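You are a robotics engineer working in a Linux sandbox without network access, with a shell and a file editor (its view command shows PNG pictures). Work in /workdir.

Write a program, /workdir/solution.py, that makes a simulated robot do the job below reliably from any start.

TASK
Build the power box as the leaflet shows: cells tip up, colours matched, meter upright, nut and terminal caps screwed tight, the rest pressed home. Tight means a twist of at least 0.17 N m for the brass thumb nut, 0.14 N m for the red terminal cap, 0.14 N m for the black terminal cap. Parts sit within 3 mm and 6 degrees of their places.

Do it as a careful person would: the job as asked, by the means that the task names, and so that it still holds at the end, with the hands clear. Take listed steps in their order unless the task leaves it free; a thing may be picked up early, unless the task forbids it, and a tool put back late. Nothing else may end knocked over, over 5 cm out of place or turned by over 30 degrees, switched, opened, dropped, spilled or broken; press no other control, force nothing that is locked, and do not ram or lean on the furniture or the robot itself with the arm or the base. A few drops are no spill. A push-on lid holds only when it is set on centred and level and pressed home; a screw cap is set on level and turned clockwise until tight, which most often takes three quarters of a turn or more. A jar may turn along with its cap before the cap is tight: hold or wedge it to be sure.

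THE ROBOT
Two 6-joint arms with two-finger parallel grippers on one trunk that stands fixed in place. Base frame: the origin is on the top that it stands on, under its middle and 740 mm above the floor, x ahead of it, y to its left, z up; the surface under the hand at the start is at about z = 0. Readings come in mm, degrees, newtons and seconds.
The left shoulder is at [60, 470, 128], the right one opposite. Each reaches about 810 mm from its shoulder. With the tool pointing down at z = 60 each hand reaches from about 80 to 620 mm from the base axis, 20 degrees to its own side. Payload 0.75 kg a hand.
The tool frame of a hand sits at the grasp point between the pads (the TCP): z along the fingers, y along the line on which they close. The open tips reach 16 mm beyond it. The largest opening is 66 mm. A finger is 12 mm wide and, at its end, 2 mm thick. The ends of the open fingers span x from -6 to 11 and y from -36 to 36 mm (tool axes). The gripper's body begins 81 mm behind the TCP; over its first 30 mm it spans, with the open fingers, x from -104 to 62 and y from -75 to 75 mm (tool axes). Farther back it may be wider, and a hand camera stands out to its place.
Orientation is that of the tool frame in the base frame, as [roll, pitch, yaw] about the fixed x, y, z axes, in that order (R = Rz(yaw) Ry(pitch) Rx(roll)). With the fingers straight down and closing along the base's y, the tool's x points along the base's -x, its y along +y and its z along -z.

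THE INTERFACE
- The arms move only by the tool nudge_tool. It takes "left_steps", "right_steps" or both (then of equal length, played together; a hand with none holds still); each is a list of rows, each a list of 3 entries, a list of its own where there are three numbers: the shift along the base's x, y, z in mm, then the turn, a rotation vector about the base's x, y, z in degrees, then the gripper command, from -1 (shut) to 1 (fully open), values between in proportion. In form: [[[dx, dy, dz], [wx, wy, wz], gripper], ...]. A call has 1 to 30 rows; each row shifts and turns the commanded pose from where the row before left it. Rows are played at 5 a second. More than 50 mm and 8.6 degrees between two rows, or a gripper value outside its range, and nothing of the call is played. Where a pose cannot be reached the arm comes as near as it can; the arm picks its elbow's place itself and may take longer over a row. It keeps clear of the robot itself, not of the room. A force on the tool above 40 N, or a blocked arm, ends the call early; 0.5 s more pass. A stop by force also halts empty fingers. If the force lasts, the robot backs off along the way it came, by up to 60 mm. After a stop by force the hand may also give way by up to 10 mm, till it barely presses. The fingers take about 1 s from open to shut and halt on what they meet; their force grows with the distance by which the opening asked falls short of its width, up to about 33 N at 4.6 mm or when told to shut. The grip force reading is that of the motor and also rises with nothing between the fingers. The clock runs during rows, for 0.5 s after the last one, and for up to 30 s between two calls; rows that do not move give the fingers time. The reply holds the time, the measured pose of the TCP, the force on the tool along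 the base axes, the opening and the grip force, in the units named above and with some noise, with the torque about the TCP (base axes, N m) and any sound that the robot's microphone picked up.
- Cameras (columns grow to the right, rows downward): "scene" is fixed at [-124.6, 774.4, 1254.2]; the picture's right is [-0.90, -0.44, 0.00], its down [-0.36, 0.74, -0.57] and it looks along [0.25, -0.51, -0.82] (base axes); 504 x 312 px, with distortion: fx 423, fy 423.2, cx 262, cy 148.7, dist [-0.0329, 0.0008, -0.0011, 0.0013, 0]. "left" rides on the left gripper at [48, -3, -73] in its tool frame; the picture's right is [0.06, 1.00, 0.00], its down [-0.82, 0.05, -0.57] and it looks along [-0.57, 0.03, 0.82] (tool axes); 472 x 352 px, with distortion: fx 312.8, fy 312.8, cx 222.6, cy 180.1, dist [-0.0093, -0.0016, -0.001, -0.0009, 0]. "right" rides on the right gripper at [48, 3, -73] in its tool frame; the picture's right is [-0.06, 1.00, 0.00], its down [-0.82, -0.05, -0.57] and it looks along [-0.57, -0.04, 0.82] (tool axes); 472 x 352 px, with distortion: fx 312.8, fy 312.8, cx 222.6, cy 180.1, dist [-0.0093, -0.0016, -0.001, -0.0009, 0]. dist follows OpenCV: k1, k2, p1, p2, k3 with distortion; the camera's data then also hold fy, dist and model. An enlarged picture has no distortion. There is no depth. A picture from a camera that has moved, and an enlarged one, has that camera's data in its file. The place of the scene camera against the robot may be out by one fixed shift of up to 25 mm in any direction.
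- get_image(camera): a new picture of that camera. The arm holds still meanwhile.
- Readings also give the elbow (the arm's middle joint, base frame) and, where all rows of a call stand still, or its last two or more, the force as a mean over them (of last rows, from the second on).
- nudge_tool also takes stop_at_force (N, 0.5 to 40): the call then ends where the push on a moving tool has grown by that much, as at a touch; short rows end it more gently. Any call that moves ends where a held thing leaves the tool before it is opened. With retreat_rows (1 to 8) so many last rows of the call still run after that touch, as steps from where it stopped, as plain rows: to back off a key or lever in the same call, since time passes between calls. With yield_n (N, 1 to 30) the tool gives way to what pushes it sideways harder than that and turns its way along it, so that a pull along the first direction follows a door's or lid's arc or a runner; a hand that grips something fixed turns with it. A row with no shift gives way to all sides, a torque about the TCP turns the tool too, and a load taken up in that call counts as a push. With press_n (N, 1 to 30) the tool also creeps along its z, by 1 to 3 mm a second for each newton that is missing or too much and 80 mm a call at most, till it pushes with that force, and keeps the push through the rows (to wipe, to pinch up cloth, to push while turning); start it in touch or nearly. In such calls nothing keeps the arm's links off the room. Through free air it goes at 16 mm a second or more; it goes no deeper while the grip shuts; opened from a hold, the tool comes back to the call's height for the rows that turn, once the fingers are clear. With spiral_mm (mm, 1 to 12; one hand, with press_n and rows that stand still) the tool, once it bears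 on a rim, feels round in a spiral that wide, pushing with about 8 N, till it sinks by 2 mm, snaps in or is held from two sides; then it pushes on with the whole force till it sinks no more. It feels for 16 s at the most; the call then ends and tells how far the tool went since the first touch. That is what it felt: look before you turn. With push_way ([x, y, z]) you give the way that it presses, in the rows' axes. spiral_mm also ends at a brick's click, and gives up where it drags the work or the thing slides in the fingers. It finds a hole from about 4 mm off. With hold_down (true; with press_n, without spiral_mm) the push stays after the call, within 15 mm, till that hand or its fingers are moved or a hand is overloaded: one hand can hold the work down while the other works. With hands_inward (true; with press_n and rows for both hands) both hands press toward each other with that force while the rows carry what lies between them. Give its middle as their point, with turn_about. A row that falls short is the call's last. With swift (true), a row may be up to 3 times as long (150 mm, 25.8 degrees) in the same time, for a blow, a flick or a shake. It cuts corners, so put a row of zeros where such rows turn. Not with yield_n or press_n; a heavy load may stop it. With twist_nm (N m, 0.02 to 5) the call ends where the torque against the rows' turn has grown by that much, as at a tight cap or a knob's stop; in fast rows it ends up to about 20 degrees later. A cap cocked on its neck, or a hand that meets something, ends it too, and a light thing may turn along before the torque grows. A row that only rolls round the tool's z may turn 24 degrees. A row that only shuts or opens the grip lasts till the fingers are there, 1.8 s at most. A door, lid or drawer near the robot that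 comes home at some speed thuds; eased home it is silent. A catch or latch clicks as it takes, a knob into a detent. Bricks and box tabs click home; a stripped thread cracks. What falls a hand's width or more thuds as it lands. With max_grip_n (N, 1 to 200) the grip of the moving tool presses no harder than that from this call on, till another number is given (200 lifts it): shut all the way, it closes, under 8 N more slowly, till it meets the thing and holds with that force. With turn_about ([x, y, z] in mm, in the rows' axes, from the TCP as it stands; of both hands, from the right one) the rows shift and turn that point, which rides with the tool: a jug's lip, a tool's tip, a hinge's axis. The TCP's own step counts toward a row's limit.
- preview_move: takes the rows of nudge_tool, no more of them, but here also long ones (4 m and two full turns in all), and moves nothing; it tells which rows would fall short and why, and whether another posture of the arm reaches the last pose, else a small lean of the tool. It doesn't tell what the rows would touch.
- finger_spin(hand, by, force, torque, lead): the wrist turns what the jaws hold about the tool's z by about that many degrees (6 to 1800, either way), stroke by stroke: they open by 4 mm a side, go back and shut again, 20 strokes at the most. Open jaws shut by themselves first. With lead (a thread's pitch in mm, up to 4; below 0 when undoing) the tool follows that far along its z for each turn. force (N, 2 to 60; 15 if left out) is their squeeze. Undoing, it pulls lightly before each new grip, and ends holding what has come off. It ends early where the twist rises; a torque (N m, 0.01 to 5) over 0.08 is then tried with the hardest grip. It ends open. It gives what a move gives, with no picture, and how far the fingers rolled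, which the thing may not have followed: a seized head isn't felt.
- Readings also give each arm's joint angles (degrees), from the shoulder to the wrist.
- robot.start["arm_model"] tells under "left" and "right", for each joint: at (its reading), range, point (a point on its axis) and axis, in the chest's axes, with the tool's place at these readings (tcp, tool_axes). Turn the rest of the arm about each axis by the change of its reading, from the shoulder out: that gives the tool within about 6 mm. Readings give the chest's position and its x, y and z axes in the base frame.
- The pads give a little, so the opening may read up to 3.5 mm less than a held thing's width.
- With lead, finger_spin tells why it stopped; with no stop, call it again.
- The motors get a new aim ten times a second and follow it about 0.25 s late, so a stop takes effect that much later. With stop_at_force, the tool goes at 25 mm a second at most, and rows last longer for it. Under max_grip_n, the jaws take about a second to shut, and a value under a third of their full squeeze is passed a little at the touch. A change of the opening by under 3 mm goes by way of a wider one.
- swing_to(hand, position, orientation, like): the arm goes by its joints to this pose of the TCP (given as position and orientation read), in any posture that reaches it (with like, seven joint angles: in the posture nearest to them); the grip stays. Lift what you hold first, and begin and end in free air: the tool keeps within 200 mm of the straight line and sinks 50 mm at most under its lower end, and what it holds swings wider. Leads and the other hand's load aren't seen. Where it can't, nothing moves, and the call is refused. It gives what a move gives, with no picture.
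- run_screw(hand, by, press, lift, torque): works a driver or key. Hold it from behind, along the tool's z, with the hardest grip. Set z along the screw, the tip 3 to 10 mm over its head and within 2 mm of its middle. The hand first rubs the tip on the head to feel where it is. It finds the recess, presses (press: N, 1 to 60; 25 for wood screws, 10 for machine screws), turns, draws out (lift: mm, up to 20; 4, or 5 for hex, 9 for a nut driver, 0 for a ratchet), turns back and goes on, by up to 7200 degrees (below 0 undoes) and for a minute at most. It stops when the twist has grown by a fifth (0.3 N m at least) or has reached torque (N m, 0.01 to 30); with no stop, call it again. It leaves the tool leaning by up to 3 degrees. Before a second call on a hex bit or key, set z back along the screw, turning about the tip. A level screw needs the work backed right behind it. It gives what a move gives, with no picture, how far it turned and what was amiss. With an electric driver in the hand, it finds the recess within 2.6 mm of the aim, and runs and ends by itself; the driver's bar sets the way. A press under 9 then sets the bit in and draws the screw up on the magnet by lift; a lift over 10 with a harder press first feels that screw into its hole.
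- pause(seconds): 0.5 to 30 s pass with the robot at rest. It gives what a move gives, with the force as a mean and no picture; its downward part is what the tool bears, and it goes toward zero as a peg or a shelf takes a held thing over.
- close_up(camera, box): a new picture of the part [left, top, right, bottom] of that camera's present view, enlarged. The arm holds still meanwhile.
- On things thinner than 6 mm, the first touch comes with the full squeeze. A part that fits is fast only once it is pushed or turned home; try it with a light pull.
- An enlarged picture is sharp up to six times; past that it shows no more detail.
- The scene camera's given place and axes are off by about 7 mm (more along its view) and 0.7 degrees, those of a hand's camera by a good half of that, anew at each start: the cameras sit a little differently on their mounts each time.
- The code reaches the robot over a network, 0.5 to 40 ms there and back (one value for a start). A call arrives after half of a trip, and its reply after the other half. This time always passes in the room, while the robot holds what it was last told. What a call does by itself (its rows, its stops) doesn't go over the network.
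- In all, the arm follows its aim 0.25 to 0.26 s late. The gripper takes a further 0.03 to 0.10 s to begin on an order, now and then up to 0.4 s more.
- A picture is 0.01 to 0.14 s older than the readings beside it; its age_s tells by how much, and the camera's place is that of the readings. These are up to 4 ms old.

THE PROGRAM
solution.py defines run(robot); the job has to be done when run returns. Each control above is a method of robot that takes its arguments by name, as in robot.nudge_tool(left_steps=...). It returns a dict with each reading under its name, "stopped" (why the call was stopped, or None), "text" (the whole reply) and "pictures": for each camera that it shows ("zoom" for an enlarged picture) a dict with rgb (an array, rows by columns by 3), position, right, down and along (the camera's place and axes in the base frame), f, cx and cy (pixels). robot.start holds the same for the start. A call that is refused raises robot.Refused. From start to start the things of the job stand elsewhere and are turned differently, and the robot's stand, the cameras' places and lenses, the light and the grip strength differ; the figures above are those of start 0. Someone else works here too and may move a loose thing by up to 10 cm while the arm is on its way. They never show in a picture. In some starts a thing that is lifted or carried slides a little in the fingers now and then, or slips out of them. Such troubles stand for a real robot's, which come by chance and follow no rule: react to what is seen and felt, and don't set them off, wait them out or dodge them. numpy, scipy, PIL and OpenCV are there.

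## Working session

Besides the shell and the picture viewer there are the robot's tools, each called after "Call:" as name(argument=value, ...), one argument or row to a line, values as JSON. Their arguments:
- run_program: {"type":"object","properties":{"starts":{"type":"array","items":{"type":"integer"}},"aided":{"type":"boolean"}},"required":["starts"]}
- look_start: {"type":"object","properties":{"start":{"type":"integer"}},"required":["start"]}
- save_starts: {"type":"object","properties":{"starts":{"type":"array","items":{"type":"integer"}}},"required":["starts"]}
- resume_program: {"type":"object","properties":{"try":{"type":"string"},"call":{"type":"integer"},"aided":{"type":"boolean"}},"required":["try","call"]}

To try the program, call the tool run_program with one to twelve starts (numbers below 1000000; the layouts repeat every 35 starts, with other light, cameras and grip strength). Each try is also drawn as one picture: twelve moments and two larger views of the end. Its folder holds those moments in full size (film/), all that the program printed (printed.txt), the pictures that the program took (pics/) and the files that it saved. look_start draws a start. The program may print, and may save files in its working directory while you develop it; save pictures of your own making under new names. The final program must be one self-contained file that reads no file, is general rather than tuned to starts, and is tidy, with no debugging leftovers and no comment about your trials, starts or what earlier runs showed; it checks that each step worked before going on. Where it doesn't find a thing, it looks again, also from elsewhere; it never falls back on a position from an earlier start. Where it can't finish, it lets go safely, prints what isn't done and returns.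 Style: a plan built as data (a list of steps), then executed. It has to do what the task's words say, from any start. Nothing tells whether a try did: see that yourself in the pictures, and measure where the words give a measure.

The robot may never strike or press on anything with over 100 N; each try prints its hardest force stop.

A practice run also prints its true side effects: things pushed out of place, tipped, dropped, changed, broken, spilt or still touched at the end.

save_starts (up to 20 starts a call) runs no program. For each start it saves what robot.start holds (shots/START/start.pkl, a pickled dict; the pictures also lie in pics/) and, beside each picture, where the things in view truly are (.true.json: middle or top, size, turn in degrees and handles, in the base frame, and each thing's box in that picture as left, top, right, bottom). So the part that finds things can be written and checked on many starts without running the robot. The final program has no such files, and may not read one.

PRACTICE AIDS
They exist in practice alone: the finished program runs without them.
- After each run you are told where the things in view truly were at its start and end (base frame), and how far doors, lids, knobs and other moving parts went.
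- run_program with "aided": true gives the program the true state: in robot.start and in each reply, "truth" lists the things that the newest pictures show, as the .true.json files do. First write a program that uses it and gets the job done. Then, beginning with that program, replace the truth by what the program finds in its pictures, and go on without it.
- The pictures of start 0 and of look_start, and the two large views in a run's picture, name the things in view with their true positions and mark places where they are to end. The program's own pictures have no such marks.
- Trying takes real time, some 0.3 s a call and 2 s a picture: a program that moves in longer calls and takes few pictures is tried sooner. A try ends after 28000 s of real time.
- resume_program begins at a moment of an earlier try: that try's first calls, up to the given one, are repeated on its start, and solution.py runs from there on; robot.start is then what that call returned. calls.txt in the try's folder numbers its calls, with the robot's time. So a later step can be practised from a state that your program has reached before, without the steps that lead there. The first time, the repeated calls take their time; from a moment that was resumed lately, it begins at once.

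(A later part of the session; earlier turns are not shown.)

```bash
cd /workdir && cat src/j_find.py
```

```text
# ---------------------------------------------------------------- finding things in pictures

def among(*colours):
    """A table that tells of each paint whether it is one of these."""
    return np.isin(np.arange(UNSEEN + 1), [PAINTS.index(colour) for colour in colours])


def paint_credits():
    """By paint expected (last row: just outside a thing) and paint seen: the credit won and the credit at stake."""
    won, stake = np.eye(UNSEEN + 2, UNSEEN + 1), np.ones((UNSEEN + 2, UNSEEN + 1))
    for expected, seen, credit in ((GREEN, OLIVE, 0.9), (BLACK, WHITE, 0.6), (WHITE, BLACK, 0.4), (WHITE, CARD, 0.5),
                                   (RED, ORANGE, 0.3), (ORANGE, RED, 0.3), (ORANGE, YELLOW, 0.3), (YELLOW, ORANGE, 0.4),
                                   (BLUE, BLACK, 0.6), (GREEN, BLACK, 0.4), (OLIVE, BLACK, 0.4), (CARD, WOOD, 0.3),
                                   (GREEN, CARD, 0.4)):
        won[PAINTS.index(expected), PAINTS.index(seen)] = credit
    stake[:PAINTS.index(BLACK), PAINTS.index(WHITE)] = 0.3  # glints and lettering
    stake[-1] = 0.6 * ~GROUND
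    won[UNSEEN], stake[UNSEEN] = 0.5 * among(*NEUTRAL), 0.5  # bare metal
    stake[:, UNSEEN] = 0
    return won, stake


GROUND = among(WOOD, CARD)
SHADES = {GREY: (), BLACK: (BLUE,), None: (), OLIVE: (OLIVE, GREEN), ORANGE: (ORANGE, RED)}
CREDIT, STAKE = paint_credits()
Patch = namedtuple("Patch", "colours pixel area cut")
Match = namedtuple("Match", "T score share")


def white_balance(views):
    """The gains that give the table top, which fills most of the views, its own colour."""
    rgb = np.concatenate([view.smooth[::5, ::5][view.hidden[::5, ::5] == 0] for view in views])
    light, hue = tone(rgb)[:, 0], tone(rgb)[:, 1:]
    wood = (hue > [0.12, 0.26]).all(1) & (light > 4)
    for width in (0.12, 0.07):
        wood = (norm(hue - np.median(hue[wood], 0)) < width) & (light > 4)
    return WOOD / np.median(rgb[wood & (light >= np.percentile(light[wood], 40))], 0)


def grown(mask, pixels):
    return cv2.dilate(mask.astype(np.uint8), cv2.getStructuringElement(cv2.MORPH_ELLIPSE, (2 * pixels + 1,) * 2)) > 0


class Chart:
    """A view sorted by paint, from which the things that are known get struck."""

    def __init__(self, view, known=()):
        self.view, self.eye = view, view.camera[:3, 3]
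        self.paints = np.where(view.hidden, UNSEEN, paint(view.smooth * view.arm.gains)).astype(np.uint8)
        self.fringe = grown(np.pad(view.hidden[1:-1, 1:-1], 1, constant_values=1), 3)
        for shape, T in known:
            self.strike(shape, T)

    def at(self, pixels):
        return cv2.remap(self.paints, pixels.astype(np.float32), None, cv2.INTER_NEAREST, borderValue=UNSEEN)

    def strike(self, shape, T):
        """Blanks a thing out; of one so large that a part may lie on it, only the paints that may be its own."""
        corners = self.view.project(apply(T, shape.corners))
        (left, top), (right, bottom) = np.clip([corners.min(0) - 9, corners.max(0) + 9], 0, self.view.size).astype(int)
        part = self.paints[top:bottom, left:right]
        if not part.size:
            return
        rays = self.view.rays(np.dstack(np.meshgrid(range(left, right, 2), range(top, bottom, 2))) + 0.5)
        depth, hit, _ = shape.cast(apply(inv(T), self.eye), rays.reshape(-1, 3) @ T[:3, :3])
        for colour in {prism.colour for prism in shape.prisms} - {CARD}:
            covered = np.isfinite(depth) & np.array([prism.colour == colour for prism in shape.prisms])[hit]
            covered = cv2.resize(covered.reshape(rays.shape[:2]).astype(np.uint8), part.shape[::-1])
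            own = among(*NEUTRAL, *SHADES.get(colour, PAINTS) if shape.radius > 45 else PAINTS)
            part[grown(covered, int(1.5 + 2 * self.view.scale(T[:3, 3]))) & own[part]] = UNSEEN

    def patches(self, colours):
        """Each patch of these colours: its middle pixel, its area in square mm, and whether the view cuts it."""
        mask = cv2.erode(among(*colours)[self.paints].astype(np.uint8), np.ones((2, 2)))
        bridge = int(1 + 3 * self.view.scale(self.view.on_level(self.view.size / 2, 20)))
        v, u = np.nonzero(mask)
        owner = cv2.connectedComponents(grown(mask, bridge).astype(np.uint8))[1][v, u] - 1
        counts = np.bincount(owner)
        middles = np.column_stack([np.bincount(owner, u), np.bincount(owner, v)]) / counts[:, None] - 0.5
        return [Patch(colours, pixel, count / self.view.scale(self.view.on_level(pixel, 20)) ** 2, cut > 0.03 * count)
                for pixel, count, cut in zip(middles, counts, np.bincount(owner, self.fringe[v, u]))]

    def match(self, shape, T, reach, patch=None):
        """Slides a body by up to reach mm to where its paints agree best, after laying its marks on a patch.
        Gives the pose, the agreement from 0 to 1, and the share of the body that is in view."""
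        view, middle = self.view, apply(T, shape.middle)
        scale, centre = view.scale(middle), view.project(middle)
        stride = max(1.0, shape.radius * scale / 17)
        half, slack = int(1.2 * shape.radius * scale / stride) + 5, int(reach * scale / stride) + 1
        if not np.all(np.abs(centre - view.size / 2) < view.size / 2 + half * stride / 2):
            return Match(T, 0.0, 0.0)
        grid = square(centre, half, stride)
        depth, colour, _ = render([(shape, T)], self.eye, view.rays(grid.reshape(-1, 2)))
        inside, expected = np.isfinite(depth).reshape(grid.shape[:2]), paint(colour).reshape(grid.shape[:2])
        expected[grown(inside, 5) & ~grown(inside, 1)] = UNSEEN + 1
        marked = among(*patch.colours)[np.minimum(expected, UNSEEN)] if patch else inside
        if not marked.any():
            return Match(T, 0.0, 0.0)
        centre = centre + patch.pixel - grid[marked].mean(0) if patch else centre
        counted = expected != UNSEEN
        seen = np.lib.stride_tricks.sliding_window_view(self.at(square(centre, half + slack, stride)), inside.shape)
        pairs = expected[counted].astype(np.intp) * (UNSEEN + 1) + seen[:, :, counted]
        scores = CREDIT.take(pairs).sum(-1) / (STAKE.take(pairs).sum(-1) + 0.1 * inside.sum())
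        row, column = np.unravel_index(scores.argmax(), scores.shape)
        place = view.on_level(centre + (np.array([column, row]) - slack) * stride, middle[2])
        return Match(shift(*(place - middle)) @ T, 1.1 * scores.max(), np.mean(seen[row, column][inside] != UNSEEN))


def guesses(charts, kind, patch, floors):
    """The poses of a part whose paints best explain a patch of the first chart, each with what speaks against it beforehand."""
    matches = []
    for (rank, R), floor in itertools.product(enumerate(kind.rests), floors):
        place = charts[0].view.on_level(patch.pixel, apply(kind.resting(R, 0, 0, floor), kind.shape.middle)[2])
        doubt = 0.03 * rank + 0.02 * floors.index(floor) * (len(charts) == 1)
        for yaw in range(0, kind.period if abs(R[2, 2]) > 0.5 else 360, 10 if kind.shape.radius > 45 else 15):
            match = charts[0].match(kind.shape, kind.resting(rz(yaw) @ R, *place[:2], floor), kind.shape.radius / 5, patch)
            score = np.mean([match.score] + [chart.match(kind.shape, match.T, 4).score for chart in charts[1:]])
            matches.append(((rank, floor, yaw // 60), (score - 2 * doubt, doubt, kind, match.T)))
    best = dict(sorted(matches, key=lambda entry: entry[1][0]))
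    return sorted(best.values(), key=lambda guess: -guess[0])[:6]


def examine(bench, charts, kind, T, others, reach=4.0):
    """Fits a part of this kind near a pose and scores how well its paints and edges agree.
    Seen from several sides, it may also lie askew or at another height."""
    views, shape, matches = [chart.view for chart in charts], kind.shape, []
    start = slid(views[0], shape, T, reach, others)[0]
    trials = [(start, spread((8 + reach, 8 + reach, 0.7), (3, 3, 12) if bench.uneven(T[:3, 3]) else (1, 1, 12)), 0.0)]
    if len(views) > 1:
        trials += [(moved(start, shape.middle, np.array([0, 0, 0, *tilt, 0])), spread(10, 15), 0.04)
                   for tilt in ((0, 0), (18, 0), (-18, 0), (0, 18), (0, -18))]
    for start, prior, doubt in trials:
        found = fit(views, shape, T, prior, others, reaches=(14, 10, 6, 3) if doubt else (10, 6, 3), start=start, pitch=5)
        if kind.dial and found.score > 0.2:
            found = fit(views, shape, dialled(views[0], kind, found.T), prior, others, reaches=(5, 3), pitch=5)
        edges = found.score if len(views) == 1 else np.mean(
            [fit([view], shape, found.T, spread(0.5, 0.3), others, reaches=(5, 3), pitch=5).score for view in views])
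        paints, share = np.mean([chart.match(shape, found.T, 0)[1:] for chart in charts], 0)
        DBG.setdefault("alt", []).append((kind.name, found.T, paints, edges, share))  #DBG
        matches.append(Match(found.T, 0.4 * paints + 0.6 * edges - doubt, share))
    return max(matches, key=lambda match: match.score)


def dialled(view, kind, T):
    """The pose of a round part, turned till the marks on its face lie where the view shows them."""
    face = square(0, 14).reshape(-1, 2)
    face = np.column_stack([face, np.full(len(face), kind.shape.high[2])])[norm(face) < 14]
    marks = tone(kind.shape.colours[kind.shape.cast(1e4 * EZ, face - 1e4 * EZ)[1]])[:, 0]
    poses = [T @ pose(rz(turn)) for turn in np.arange(0, kind.period, 3) - kind.period / 2]
    pixels = view.project(np.array([apply(turned, face) for turned in poses]))
    light = np.ma.array(sample(view.tone(0.8)[..., 0], pixels), mask=~view.shows(pixels.reshape(-1, 2)))
    return poses[np.argmax(((light - light.mean(1)[:, None]) * (marks - marks.mean())).mean(1))]


def identify(bench, charts, kinds, patch, others):
    """The part and pose that best explain a patch of the first chart; None if there is none."""
    floors = bench.floors(charts[0].view, patch.pixel)
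    options = sorted(((score - 0.04 * rank, *rest) for kind in kinds
                      for rank, (score, *rest) in enumerate(guesses(charts, kind, patch, [*kind.perches, *floors]))),
                     key=lambda guess: -guess[0])
    things = []
    for score, doubt, kind, T in options[:10]:
        if score > max(0.3, options[0][0] - 0.33):
            found = examine(bench, charts, kind, T, others)
            things.append(Thing(kind, found.T, found.score * (0.45 + 0.55 * found.share) - doubt))
    return max(things, key=lambda thing: thing.score, default=None)


def leads(chart, kinds):
    """The patches that lie on the table and could be parts of these kinds, each with the kinds that suit it."""
    found = []
    for colours in sorted({colours for kind in kinds for colours in kind.marks}, key=lambda colours: (BLACK in colours, -len(colours))):
        for patch in chart.patches(colours):
            place = chart.view.on_level(patch.pixel, 20)
            suited = [kind for kind in kinds if colours in kind.marks and 0.06 < patch.area / kind.shape.radius ** 2 < 3.5
                      and (patch.area > 6000 if kind.shape.radius > 100 else not patch.cut)]
            around = chart.at(square(patch.pixel, 6, (20 + patch.area ** 0.5) * chart.view.scale(place) / 6))
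            foreign = np.sum(~GROUND[around] & (around != UNSEEN))
            if suited and foreign < max(3 * GROUND[around].sum(), 0.2 * around.size) and norm(TABLE - place).min() < 150:
                found.append((patch, suited))
    return found


def clash(a, b):
    """Whether two things claim the same place."""
    margin = 4 if a.kind in SMALL and b.kind in SMALL else 20 * (a.kind is b.kind)
    return any(p.shape.distance(apply(inv(p.T), [q.middle]))[0] < margin for p, q in ((a, b), (b, a))
               if (p.shape is TRAY) == (q.shape is TRAY))


def spot_base(chart):
    """The base, told by its row of red, blue and yellow sockets; None where it does not show."""
    reds, blues, yellows = ([chart.view.on_level(patch.pixel, 34) for patch in chart.patches([colour]) if 60 < patch.area < 1800]
                            for colour in (RED, BLUE, YELLOW))
    matches = [chart.match(BASE, pose(rz(heading(yellow - red) + turn), blue) @ shift(-27, 27, -34), 10)
               for red, blue, yellow in itertools.product(reds, blues, yellows)
               if 28 < norm(yellow - red) < 58 and norm((red + yellow) / 2 - blue) < 10 for turn in range(-20, 21, 5)]
    best = max((m for m in matches if m.score > 0.6 and m.share > 0.4), key=lambda m: m.score, default=None)
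    return best and best.T
```

```bash
cd /workdir && cat src/k_scout.py src/m_plan.py
```

```text
# ---------------------------------------------------------------- looking around

TABLE = np.array([(x, y, 15.0) for x in range(20, 631, 30) for y in range(-740, 561, 30)
                  if 130 < min(math.hypot(x - s[0], y - s[1]) for s in SHOULDER.values()) < 690 and math.hypot(x, y) > 70])
MAP_STEP = 8
MAP = np.moveaxis(np.mgrid[-80:780:MAP_STEP, -900:760:MAP_STEP, :1][..., 0], 0, -1).astype(float)
SMALL = [kind for kind in KINDS.values() if kind.shape.radius < 100]
SURE, LIKELY, PLAUSIBLE = 0.63, 0.5, 0.42


class Scout:
    """Keeps the bench's list of things up to date. Stock tells how many there are of each kind."""

    def __init__(self, bench, stock):
        self.bench, self.arms, self.stock = bench, bench.arms, stock
        self.outlooks = {arm: self.list_outlooks(arm) for arm in self.arms}
        self.views, self.refuted, self.searches = [], [], Counter()

    @staticmethod
    def list_outlooks(arm):
        """Joint positions to look from, the camera's place at each, and which cells of the table it sees well."""
        points = itertools.product((120, 240, 360, 480), arm.side * np.arange(0, 661, 110), [0])
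        q, cameras = map(np.concatenate, zip(*(arm.gazes(np.array(p), (400, 480), (-15, 5, 20)) for p in points)))
        lens, sees = copy.copy(arm.lens), []
        lens.hidden = grown(lens.hidden, 22)
        for lens.camera in cameras:
            rays = TABLE - lens.camera[:3, 3]
            sees.append(lens.shows(lens.project(TABLE), 25) & (unit(rays)[:, 2] < -0.74) & (TABLE[:, 1] * arm.side > -200))
        return q, cameras[:, :3, 3], np.array(sees)

    def tour(self, cells, stations):
        """Takes the cameras around till the cells have been in view, keeping off the stations that were used before.
        Yields a picture from each place."""
        wanted, least = cells.astype(float), 0.015 * cells.sum()
        while True:
            choices = []
            for arm in (arm for arm in self.arms if not arm.held):
                q, eyes, sees = self.outlooks[arm]
                gain = sees @ wanted * np.all([norm(eyes - eye) > 50 for eye in stations], 0)
                worth = gain / (300 + 250 * arm.parked + np.abs(q - arm.q).max(1))
                choices.append((worth.max(), gain[worth.argmax()], arm, worth.argmax()))
            _, gain, arm, best = max(choices, key=lambda choice: choice[0])
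            if gain <= least:
                return
            q, eye, sees = (column[best] for column in self.outlooks[arm])
            stations.append(eye)
            if self.visit(arm, q):
                wanted[sees] = 0
                yield arm.look()

    def visit(self, arm, q, opening=WIDEST):
        arm.grip = opening
        try:
            self.bench.travel(arm, q, rest=1)
        except Failed:
            return False
        return True

    def calibrate(self):
        """Finds the base and calibrates both arms on it."""
        stations, base = [], None
        for view in itertools.chain(*(self.tour(norm(TABLE - [330, 0, 0]) < reach, stations) for reach in (220, 400, 900))):
            view.arm.gains = white_balance([view])
            base = spot_base(Chart(view))
            if base is not None:
                break
        else:
            raise Failed("the base was not found")
        close, views = [], []
        for arm in sorted(self.arms, key=lambda arm: arm.parked):
            options = arm.gazes(base[:3, 3] + 20 * EZ, (330, 420, 520), (10, 25, 40, 55))[0]
            options, chosen, whole = options[np.abs(options[:, 5]) < 120], [arm.q], []
            for _ in range(5):
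                chosen.append(options[np.argmax(np.min([norm((options - q) * [2, 2, 1, 1, 1, 0.6]) for q in chosen], 0))])
            for q, opening in zip(sorted(chosen[1:], key=lambda q: -q[5] * arm.q[5]), (WIDEST, 30, WIDEST, WIDEST, WIDEST)):
                if not self.visit(arm, q, opening):
                    continue
                if opening < WIDEST:
                    whole.append(arm.look())
                    arm.open(WIDEST)
                whole.append(arm.look())
                arm.gains = white_balance(whole)
                spotted = spot_base(Chart(whole[-1]))
                base = base if spotted is None else spotted
                close.append((arm.look(base[:3, 3] + 30 * EZ, 240), base))
            calibrate_mount(arm, whole)
            views += whole
        base = calibrate_joints(self.arms, [s for s in (sight_base(view, T, True) for view, T in close) if s], base)
        base = calibrate_joints(self.arms, [s for s in (sight_base(view, base, False) for view, _ in close) if s], base)
        LOG("calib", DBG["calib"], PS(base))  #DBG
        self.bench.things = [Thing(KINDS["base"], base)]
        self.views = [view.arm.adopt(view) for view in views]

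    def map_table(self):
        """Takes the table's ends for walls, what hides its far side for propped leaflets, and other strangers for heaps."""
        bench, known = self.bench, self.certain()
        space = MAP + np.multiply.outer([0, 20, 40], EZ)[:, None, None]
        paints = np.array([Chart(view, known).at(view.project(np.vstack(space))) for view in self.views])
        seen, wood, card = (mask.sum(0).reshape(space.shape[:3]) for mask in (paints != UNSEEN, among(WOOD)[paints], among(CARD)[paints]))
        parts = np.vstack([ROBOT_BODY] + [apply(thing.T, thing.shape.cloud) for thing in bench.things
                                          if thing.score > LIKELY or thing.kind not in SMALL])
        explained = cKDTree(parts[:, :2]).query(MAP[..., :2], distance_upper_bound=14)[0] < 14
        regions = ndimage.label(ndimage.binary_opening(wood[0] > 0.1 * seen[0]))[0]
        table = regions == np.bincount(regions[regions > 0]).argmax()
        bench.low[1], bench.high[0] = min(MAP[table, 1].min(), -570), max(MAP[table, 0].max(), 650)
        for arm in self.arms:
            arm.wall = max(arm.wall, (arm.side * (MAP[table, 1] - SHOULDER[arm.hand][1])).max())
        beyond = ~ndimage.binary_fill_holes(table | explained)
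        beyond = beyond[tuple(ndimage.distance_transform_edt((seen[0] == 0) & ~explained, return_indices=True)[1])]
        beyond = ndimage.binary_opening(beyond & (MAP[..., 0] > 430), np.ones((2, 2)))
        height = 2.5 * (MAP[..., 0] - np.maximum.accumulate(np.where(beyond, 0, MAP[..., 0])))
        heaps = ndimage.binary_opening((wood + 0.6 * card < 0.34 * seen) & ~explained & ~beyond, np.ones((1, 2, 2)))
        heaps[2] &= heaps[1]
        clutter = np.vstack([(MAP + height[..., None] * EZ)[beyond & (height < 290)], space[heaps] + 10 * EZ])
        bench.clutter = clutter[(clutter[:, 0] > 0) & (bench.indoors(clutter) > 0)]
        bench.doubtful = MAP[~table & ~explained]

    def take_stock(self):
        self.survey(self.stock)
        self.map_table()
        for thing in self.bench.things:
            rolls = thing.kind.round and thing.shape is not CELL and thing.T[2, 2] < 0.9
            thing.plain = thing.shape.radius > 45 or (thing.score >= SURE and not rolls and not self.bench.uneven(thing.T[:3, 3]))

    def ranked(self, name):
        """The things of a kind that are most likely the real ones."""
        return sorted(self.bench.named(name), key=lambda thing: -thing.score)[:self.stock.get(name, 4)]

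    def certain(self, *without):
        return [(thing.shape, thing.T) for thing in self.bench.standing(*without)
                if thing.score >= (SURE if thing.kind in SMALL else PLAUSIBLE) and thing in self.ranked(thing.kind.name)]

    def enter(self, thing):
        """Lists a thing that was seen, unless a better sighting claims its place."""
        if thing:
            thing.score -= 0.08 * sum(other.kind is thing.kind and clash(other, thing) for other in self.refuted)
            rivals = [other for other in self.bench.standing() if clash(other, thing)]
            weight = {other: other.score + (other.kind not in SMALL) for other in [thing, *rivals]}
            if thing.score >= PLAUSIBLE and max(weight, key=weight.get) is thing:
                self.bench.things = [other for other in self.bench.things if other not in rivals] + [thing]

    def scan(self, view):
        """Lists what a view shows. Small parts are told apart in enlarged pictures."""
        bench, tried = self.bench, []
        self.views.append(view)
        for kind in (KINDS["hood"], KINDS["tray"]):
            if not any(thing.score > 0.9 for thing in bench.named(kind.name)):
                known = [body for body in self.certain() if body[0] is not kind.shape]
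                chart = Chart(view, known)
                for patch, kinds in leads(chart, [kind]):
                    self.enter(identify(bench, [chart], kinds, patch, known))

        def fresh(chart):
            for patch, kinds in leads(chart, SMALL):
                place = chart.view.on_level(patch.pixel, 20)
                if chart.at(patch.pixel[None, None])[0, 0] != UNSEEN and not any(
                        colours == patch.colours and norm(place - other) < 12 for colours, other in tried):
                    yield patch, kinds, place

        for _, _, centre in fresh(Chart(view, self.certain())):
            chart = Chart(view.arm.look(centre, 140), self.certain())
            for patch, kinds, place in fresh(chart):
                tried.append((patch.colours, place))
                thing = identify(bench, [chart], kinds, patch, self.certain())
                self.enter(thing)
                if thing and thing.score >= SURE:
                    chart.strike(thing.shape, thing.T)

    def survey(self, names, near=None):
        """Looks around, first near a place if one is given, till all parts of these kinds have been seen."""
        def complete(level):
            return all(sum(thing.score >= level for thing in self.bench.named(name)) >= self.stock[name] for name in names)

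        stations, everywhere = [], np.ones(len(TABLE), bool)
        rounds = [] if near is None else [norm(TABLE[:, :2] - near[:2]) < reach for reach in (120, 120, 220)]
        for cells in rounds + [everywhere] * 3:
            for view in self.tour(cells, stations):
                self.scan(view)
                if near is not None and complete(SURE):
                    break
            if complete(LIKELY):
                break
        self.bench.things = [thing for thing in self.bench.things if thing in self.ranked(thing.kind.name) or thing.score >= SURE]
        LOG("survey", len(stations), ["%s %.2f %d,%d%s" % (t.kind.name, t.score, *t.middle[:2], " lying" * int(t.T[2, 2] < .9)) for t in self.bench.things if t.score < 1])  #DBG

    def study(self, thing, carrier=None):
        """Looks at a part from above and from two sides to learn for sure what it is and how it lies."""
        bench, others, charts = self.bench, self.certain(thing), []
        arm = min(self.arms, key=lambda arm: norm(thing.middle - SHOULDER[arm.hand]) + 100 * arm.parked)
        q, cameras = arm.gazes(thing.middle, (280, 340, 400), range(-30, 46, 15))
        ways = unit(cameras[:, :3, 3] - thing.middle)
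        bother = np.isfinite(render(others, thing.middle, ways)[0]) / 2 + norm(cameras[:, :3, 3] - thing.middle) / 3000
        fresh, apart = ways[:, 2], np.ones(len(q))
        for _ in range(3):
            best = np.argmax(fresh - bother - np.abs(q - arm.q).max(1) / 1500)
            fresh = apart = np.minimum(apart, np.minimum(norm(ways - ways[best]), 0.6))
            if self.visit(arm, q[best]):
                view = arm.look(thing.middle, 2 * thing.shape.radius + (110 if carrier else 60))
                if carrier:
                    found = fit([view], carrier.shape, carrier.T, spread(2, 0.5), bench.bodies(carrier), start=slid(view, carrier.shape, carrier.T, 6)[0])
                    view.camera = carrier.T @ inv(found.T) @ view.camera
                charts.append(Chart(view, others))
        if not charts:
            raise Failed(f"the {thing.kind.name} cannot be looked at")
        sightings = [identify(bench, charts[i:] + charts[:i], kinds, patch, others) for i, chart in enumerate(charts[:2])
                     for patch, kinds in leads(chart, SMALL if thing.score < SURE else [thing.kind])
                     if norm(chart.view.on_level(patch.pixel, thing.middle[2]) - thing.middle) < 35]
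        self.confirm(thing, charts, sightings, others)
        thing.plain = True

    def confirm(self, thing, charts, sightings, others, reach=4.0):
        """Gives a part the pose that fits the charts best, unless they show nothing or something else there."""
        before, found = thing.T, examine(self.bench, charts, thing.kind, thing.T, others, reach)
        score = found.score + 0.06 if thing.plain else found.score * (0.45 + 0.55 * found.share)
        best = max((other for other in [Thing(thing.kind, found.T, score), *sightings] if other and norm(other.middle - thing.middle) < 40),
                   key=lambda other: other.score, default=Thing(thing.kind, before, 0.0))
        LOG("  locate" if thing.plain else "  STUDY", thing.kind.name, "view", charts[0].view.number, found.score, found.share, "known", thing.score, "best", best.kind.name, best.score, change_between(before, best.T, thing.shape.middle), PS(best.T))  #DBG
        [FIT(chart.view, best.kind, best.T) for chart in charts]  #DBG
        if best.kind is not thing.kind or best.score < np.clip(1 - thing.score, 0.38, 0.47):
            self.refuted.append(thing)
            raise Lost(thing, "is not where it was seen")
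        alike = (best.T @ pose(rz(turn)) for turn in range(0, 360, thing.kind.period))
        thing.T, thing.score = min(alike, key=lambda T: norm(gap(before, T)[1])), max(thing.score, best.score, SURE)

    def search(self, name):
        """Looks the whole table over anew for a kind of part of which none is left in the list."""
        self.searches[name] += 1
        if self.searches[name] > 2:
            raise Failed(f"no {name} was found")
        self.bench.things = [thing for thing in self.bench.things
                             if thing.carrier or thing.kind not in SMALL or thing.score >= SURE * self.searches[name]]
        self.survey(self.stock)

    def recover(self, thing):
        """Finds a thing again that is not where it was."""
        if thing.shape is BASE or (thing.shape is HOOD and thing.carrier):
            return self.follow_base(thing)
        self.bench.things = [other for other in self.bench.things if other is not thing]
        self.survey([thing.kind.name], thing.middle)

    def follow_base(self, carrier):
        """Finds the base with all that is built onto it, by the edges of the base or of its hood."""
        bench, stations = self.bench, []
        parts = [prism._replace(x=prism.x + x, y=prism.y + y, z0=prism.z0 + z, z1=prism.z1 + z, holes=())
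                 for thing in bench.things if thing.carrier is carrier
                 for (x, y, z), prism in itertools.product([thing.own[:3, 3]], thing.shape.prisms[:2])]
        whole = Shape(*carrier.shape.prisms, *parts)
        for reach in (100, 100, 150, 150, 250):
            for view in self.tour(norm(TABLE[:, :2] - carrier.T[:2, 3]) < reach, stations):
                chart = Chart(view)
                T = max((chart.match(whole, carrier.T @ pose(rz(turn)), 130) for turn in range(-48, 49, 6)),
                        key=lambda match: match.score).T
                close, others = view.arm.look(apply(T, whole.middle), 260), [(Shape(*parts), T)] if parts else []
                T = max((slid(close, carrier.shape, T @ pose(rz(turn)), 15, others) for turn in range(-6, 7, 2)),
                        key=lambda found: found[1])[0]
                found = fit([close], carrier.shape, T, spread((10, 10, 3), (0.3, 0.3, 3)), others, reaches=(8, 5, 3))
                LOG("follow", close.number, found.score, PS(found.T), "was", PS(carrier.T))  #DBG
                if found.score > 0.4:
                    carrier.T = found.T
                    return
        raise Lost(carrier, "was not found again")


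# ---------------------------------------------------------------- the plan

Step = namedtuple("Step", "part onto place depth snaps twist", defaults=(False, None))

PLAN = [
    *[Step("cell", "base", (x, y, 20), 17.5) for x, y in CELL_PLACES],
    Step("plate", "base", (-51, 0, 85), 21),
    Step("nut", "base", (-51, 0, 93), 13, twist=0.17),
    *[Step(f"{name} fuse", "base", (x, -27, 21), 11, snaps=True) for name, (x, _) in FUSE_PLACES.items()],
    *[Step("relay", "base", (x, 26, 22), 10, snaps=True) for x in (11, 44)],
    Step("charger", "base", (80, 0, 20), 12, snaps=True),
    Step("hood", "base", (0, 0, 12), 8, snaps=True),
    Step("knob", "hood", (36, 0, 104), 12, snaps=True),
    Step("outlet", "hood", (74, -28, 90), 14, snaps=True),
    Step("meter", "hood", (74, 28, 90), 14, snaps=True),
    Step("red cap", "hood", (-70, -30, 107), 12, twist=0.14),
    Step("black cap", "hood", (-70, 30, 107), 12, twist=0.14),
]
```

```bash
cd /workdir && sed -n 1,260p src/l_skills.py
```

```text
# ---------------------------------------------------------------- taking, carrying and laying down

class Handler:
    def __init__(self, bench, scout):
        self.bench, self.scout, self.shunned, self.latest, self.portraits = bench, scout, [], None, []

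    def locate(self, arm, thing):
        """Checks a loose part from close by; tells whether it lies about as was thought."""
        others, before = self.bench.bodies(thing), thing.T
        self.scout.confirm(thing, [Chart(arm.look(thing.middle, 2 * thing.shape.radius + 40), others)], [], others, 12)
        change = change_between(before, thing.T, thing.shape.middle)
        return norm(change[:3]) < 12 and norm(change[3:]) < 12

    def pick(self, thing, leg):
        """Grips a part; tells False if it lies otherwise than the leg was planned for."""
        arm, bench = leg.arm, self.bench
        arm.grip = min(leg.width + 12, WIDEST)
        self.shunned.append((arm, thing.T @ leg.pick))
        bench.travel(arm, arm.joints_for(bench.hover(arm, thing.T @ leg.pick, 40)), rest=1)
        if not self.locate(arm, thing):
            self.shunned.pop()
            return False
        goal = thing.T @ leg.pick
        goal = shift(z=max(0.0, -lowest_point(goal))) @ goal
        arm.follow(arm.line(bench.hover(arm, goal, 30)))
        arm.follow(arm.line(goal @ shift(z=-1)), pace=0.3)
        arm.settle(goal, 0.9, 1.5, 1.2, PAD)
        others = bench.bodies(thing)
        chart = Chart(arm.look(thing.middle, 2 * thing.shape.radius + 6), others)
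        found = examine(bench, [chart], thing.kind, thing.T, others, 2)
        LOG("  between view", chart.view.number, found.score, found.share, change_between(thing.T, found.T, thing.shape.middle))  #DBG
        FIT(chart.view, thing.kind, found.T)  #DBG
        if found.score < 0.25:
            raise Failed(f"the {thing.kind.name} is not between the fingers")
        thing.T = found.T @ leg.pick @ inv(leg.release)
        arm.open(0)
        LOG("  gripped", arm.opening, "of", leg.width)  #DBG
        if not -4.5 < arm.opening - leg.width < 2:
            arm.open(min(leg.width + 12, WIDEST))
            raise Failed(f"the fingers missed the {thing.kind.name}")
        self.shunned.pop()
        slip = change_between(np.eye(4), inv(thing.T @ leg.release) @ arm.tool_at(chart.view.q), PAD)
        arm.held, arm.hold, arm.bite = thing, inv(leg.release @ moved(np.eye(4), PAD, slip * [1, 0, 1, 0, 1, 0])), arm.opening
        self.portraits = [Portrait(chart.view, thing.shape, thing.T, others)]
        return True

    def gauge(self, arm):
        """Measures how the part sits in the fingers, in which it may have slid or swivelled; tells whether that worked."""
        thing, tool, others = arm.held, arm.tool, self.bench.bodies()
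        shape, guess = thing.shape, tool @ arm.hold
        view, grip = arm.look(apply(guess, shape.middle), 2 * shape.radius + 14), tool @ pose(swing(EZ, SIGHT), PAD)
        T, likeness = trace(self.portraits, view, guess, grip)
        LOG("  gauge view", view.number, likeness, change_between(inv(grip) @ guess, inv(grip) @ T, apply(inv(arm.hold), PAD)))  #DBG
        if shape.radius > 45:
            found = fit([view], shape, T, spread(1, 0.7), others, reaches=(10, 6, 3))
            T, likeness = found.T, max(likeness, found.score)
        if thing.kind.dial:
            T = fit([view], shape, dialled(view, thing.kind, T), spread(0.1, (0.1, 0.1, 3), T), others, reaches=(6, 3)).T
        FIT(view, thing.kind, T)  #DBG
        if likeness < 0.24:
            return False
        arm.hold, self.portraits[1:] = inv(arm.tool) @ T, [Portrait(view, shape, T, others)]
        return True

    def withdraw(self, arm, distance):
        """Lifts a hand that has a load, and draws an empty one back."""
        way = EZ if arm.held else -arm.tool[:3, 2]
        stations = arm.line(shift(*(way * distance)) @ arm.tool)
        arm.follow(stations[:1] + [q for q in stations[1:] if arm.leeway(q) > -6], 0.3)

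    def put(self, arm, target):
        """Lays the held part down on the table; by feel, if it is not held as the target needs it."""
        thing, bench = arm.held, self.bench
        bench.travel(arm, arm.joints_for(bench.hover(arm, target @ inv(arm.hold), 25)), 1, arm.line(shift(z=25) @ arm.tool))
        if self.gauge(arm) and norm(gap(arm.tool @ arm.hold, target)[1]) < 15:
            goal = target @ inv(arm.hold)
            arm.follow(arm.line(shift(z=7) @ goal), pace=0.3)
            arm.settle(goal, 5, 2, 0.6, apply(arm.hold, thing.shape.middle), sinking=True)
            arm.sink(arm.tool[2, 3] - goal[2, 3] + 3)
        else:
            thing.plain = False
            while lowest_point(arm.tool) > 6 and arm.sink(6):
                pass
        thing.T = pose(target[:3, :3], [*(arm.tool @ arm.hold)[:2, 3], target[2, 3]])
        LOG("  put", PS(arm.tool @ arm.hold), PS(target))  #DBG
        arm.release(12)
        self.withdraw(arm, 40)

    def lay_aside(self, arm):
        """Lays the held part down where its present hold allows it: flat if that can be done."""
        thing, choices, cloud = arm.held, [], self.bench.cloud()
        spins = [pose(rz(spin)) for spin in range(0, 360, 30 if thing.kind.round else thing.kind.period)]
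        for (place, room), yaw in itertools.product(free_places(self.bench, thing), range(0, 360, 30)):
            down = pose(rz(yaw) @ DOWN, [*place, 0])
            targets = [(200, shift(z=-lowest_point(down, arm.load)) @ down @ arm.hold)]
            targets += [(40 * (R is not UPRIGHT), thing.kind.resting(rz(yaw) @ R, *place) @ spin) for R in thing.kind.stands for spin in spins]
            for toll, target in targets:
                tool = target @ inv(arm.hold)
                q = arm.joints_for(tool)
                if arm.leeway(q) > 5 and lowest_point(tool) > -1 and abs(tool[2, 1]) < 0.3 and tool[2, 2] < -0.4 and trunk_room(tool) > 20:
                    choices.append((toll + angle(tool[:3, 2], -EZ) + 900 / room + np.abs(q - arm.q).max() / 10, target))
        for _, target in sorted(choices, key=lambda choice: choice[0]):
            if self.bench.room(cloud, target @ inv(arm.hold), arm.opening + 12) > 5:
                return self.put(arm, target)
        raise Failed(f"there is no place to lay the {thing.kind.name} down")

    def make_room(self, thing, goal, cost):
        """Moves a neighbour aside that hinders the taking of a part; tells whether it did."""
        bench = self.bench
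        near = {other: other.shape.distance(apply(inv(other.T), [thing.middle]))[0] for other in bench.standing(thing)
                if other.kind.grips and not other.carrier}
        for other in sorted((other for other in near if near[other] < 130), key=near.get)[:3]:
            if next_leg(bench, thing, goal, self.shunned, [other]).cost + 2 * LEG_COST < cost:
                for place in places_aside(bench, other, thing):
                    leg = next_leg(bench, other, place, self.shunned)
                    if leg.last:
                        if self.pick(other, leg):
                            self.put(leg.arm, place)
                        return True
        return False

    def fetch(self, site):
        """Gets a part into a hand that can bring it to its place, changing the grip on the table if need be."""
        name = site.step.part
        for _ in range(9):
            loose = [thing for thing in self.scout.ranked(name) if thing.carrier is None]
            if not loose:
                self.scout.search(name)
                continue
            thing = min(loose, key=lambda thing: (thing is not self.latest, thing.T[2, 2] < 0.9, -self.bench.elbow_room(thing)))
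            self.latest = thing
            if not thing.plain and thing.kind in SMALL:
                self.scout.study(thing)
            self.bench.clear_around(thing, 12)
            leg = next_leg(self.bench, thing, site.frame, self.shunned)
            if leg.cost > 3.5 * LEG_COST and self.make_room(thing, site.frame, leg.cost):
                continue
            if leg.arm is None:
                self.bench.clear_around(thing, 35)
                raise Failed(f"no hand can take the {name} to its place")
            if thing.shape is HOOD and leg.last:
                site.come_over(leg.arm, shift(z=25) @ site.frame @ leg.release)
            if self.pick(thing, leg):
                if leg.last:
                    return leg.arm
                self.put(leg.arm, leg.target)
        raise Failed(f"no good hold of the {name} was got")


# ---------------------------------------------------------------- fitting a part into its place

class Site:
    """The place of one part in the box. Heights count from where the part is home."""

    def __init__(self, handler, step):
        self.handler, self.bench, self.step = handler, handler.bench, step
        self.carrier, self.kind = self.bench.named(step.onto)[0], KINDS[step.part]
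        self.thing, self.arm, self.fitter, self.grasp, self.sounds_before, self.lift = None, None, None, None, 0, 0.0

    @property
    def frame(self):
        return self.carrier.T @ shift(*self.step.place)

    def offset(self):
        return inv(self.frame) @ self.arm.tool @ self.arm.hold

    def height(self):
        return self.offset()[2, 3]

    def tool(self, height, aside=(0, 0)):
        return self.frame @ shift(*aside, height) @ inv(self.arm.hold)

    def latched(self):
        return self.step.snaps and "snap" in self.arm.heard[self.sounds_before:]

    def sight(self, strict=False):
        """Measures where the base or the hood is, as this hand's camera has it."""
        arm, carrier = self.arm, self.carrier
        view = arm.look()
        others = self.bench.bodies(carrier) + ([(arm.held.shape, arm.tool @ arm.hold)] if arm.held else [])
        found = fit([view], carrier.shape, carrier.T, spread((3, 3, 1), (0.3, 0.3, 1.5)), others)
        if found.score < 0.45:
            start = max((slid(view, carrier.shape, carrier.T @ pose(rz(turn)), 12, others) for turn in (-4, -2, 0, 2, 4)),
                        key=lambda start: start[1])[0]
            again = fit([view], carrier.shape, carrier.T, spread((10, 10, 1), (0.3, 0.3, 4)), others, start=start)
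            found = max(found, again, key=lambda found: found.score)
        LOG("  sight view", view.number, found.score, found.count, change_between(carrier.T, found.T, self.step.place), PS(found.T))  #DBG
        FIT(view, carrier.kind, found.T)  #DBG
        if found.count > 40 and found.score > 0.3:
            carrier.T = found.T
        elif found.count > 40 and strict:
            raise Lost(carrier, "has been moved")

    def come_over(self, arm, tool, first=()):
        """Goes to a tool pose over the box, making sure from a safe height that the box is still there."""
        self.arm, q = arm, arm.joints_for(tool)
        for high in raised(arm, q, apply(self.carrier.T, self.carrier.shape.high)[2] + 12)[-1:]:
            self.bench.travel(arm, high, 1, first)
            before, first = self.carrier.T, ()
            self.sight(strict=True)
            q = arm.joints_for(self.carrier.T @ inv(before) @ tool)
        self.bench.travel(arm, q, 1, first)
        self.sight(strict=True)

    def insert(self, arm):
        """Taps the held part down where its hole most likely is, till it goes in and home."""
        self.arm, step, scale, taps = arm, self.step, max(1.0, self.kind.shape.radius / 55), []
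        self.approach()
        for _ in range(12):
            self.measure()
            if norm(rotvec(self.offset())) > 9 or norm(self.offset()[:2, 3]) > 12:
                self.approach()
                self.measure()
            point, (aside, rim) = arm.hold[:3, 3], self.next_tap(taps, scale)
            level = min(self.height(), step.depth)
            arm.settle(self.tool(level, aside), 0.55 * scale, 1, 1.2 / scale, point, sinking=True)
            LOG("  over", PS(self.offset()), aside, rim)  #DBG
            WITNESS(self, arm, "over")  #DBG
            self.sounds_before = len(arm.heard)
            arm.sink(self.height() - level + 5)
            if self.height() > level - 3.5:
                arm.push(4, point)
            LOG("  SUNK", step.part, len(taps), step.depth - self.height(), PS(self.offset()))  #DBG
            taps.append((*self.offset()[:3, 3], self.height() < rim))
            if self.height() < rim and self.seat(point, rim):
                break
            arm.sink(min(self.height() - step.depth - 5, -5))
        else:
            raise Failed(f"the {step.part} did not go in")
        self.thing, self.fitter, self.grasp = arm.held, arm, inv(arm.hold)
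        self.thing.own, self.thing.carrier, self.thing.score = shift(*step.place), self.carrier, 1.0
        arm.release(4)
        self.handler.withdraw(arm, 45)

    def approach(self):
        arm, depth = self.arm, self.step.depth
        self.check_hold()
        self.come_over(arm, self.bench.hover(arm, self.tool(depth), 25), arm.line(shift(z=25) @ arm.tool))
        self.handler.gauge(arm)
        self.check_hold()
        arm.follow(arm.line(self.tool(max(self.height() - 4, depth + 15))))
        arm.follow(arm.line(self.tool(depth + 7)), pace=0.3)

    def measure(self):
        if not self.handler.gauge(self.arm):
            raise Failed(f"the {self.step.part} has turned in the fingers")
        self.sight()

    def check_hold(self):
        room = self.bench.room(self.bench.cloud(), self.tool(max(0, self.step.depth - 6)), self.arm.opening)
        if room < -4 or self.arm.leeway(self.arm.joints_for(self.tool(0))) < -6 or self.tool(0)[2, 2] > -0.3:
            raise Failed(f"the {self.step.part} cannot be brought to its place as it is held")

    def next_tap(self, taps, scale):
        """From where the taps ended and whether they were pushed on: the likeliest place of the hole, and the height
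        under which the part is in it. A part that lands too high is farther from the camera than was thought."""
        ray = (inv(self.frame) @ self.arm.tool)[:3, :3] @ SIGHT
        excess = np.clip(max([height for _, _, height, _ in taps], default=0) - self.step.depth - 0.5, 0, 3.5)
        rim = self.step.depth + 0.7 * excess - (1.2 if self.step.snaps else 3)
        places = square(0, 18, 0.25).reshape(-1, 2)
```

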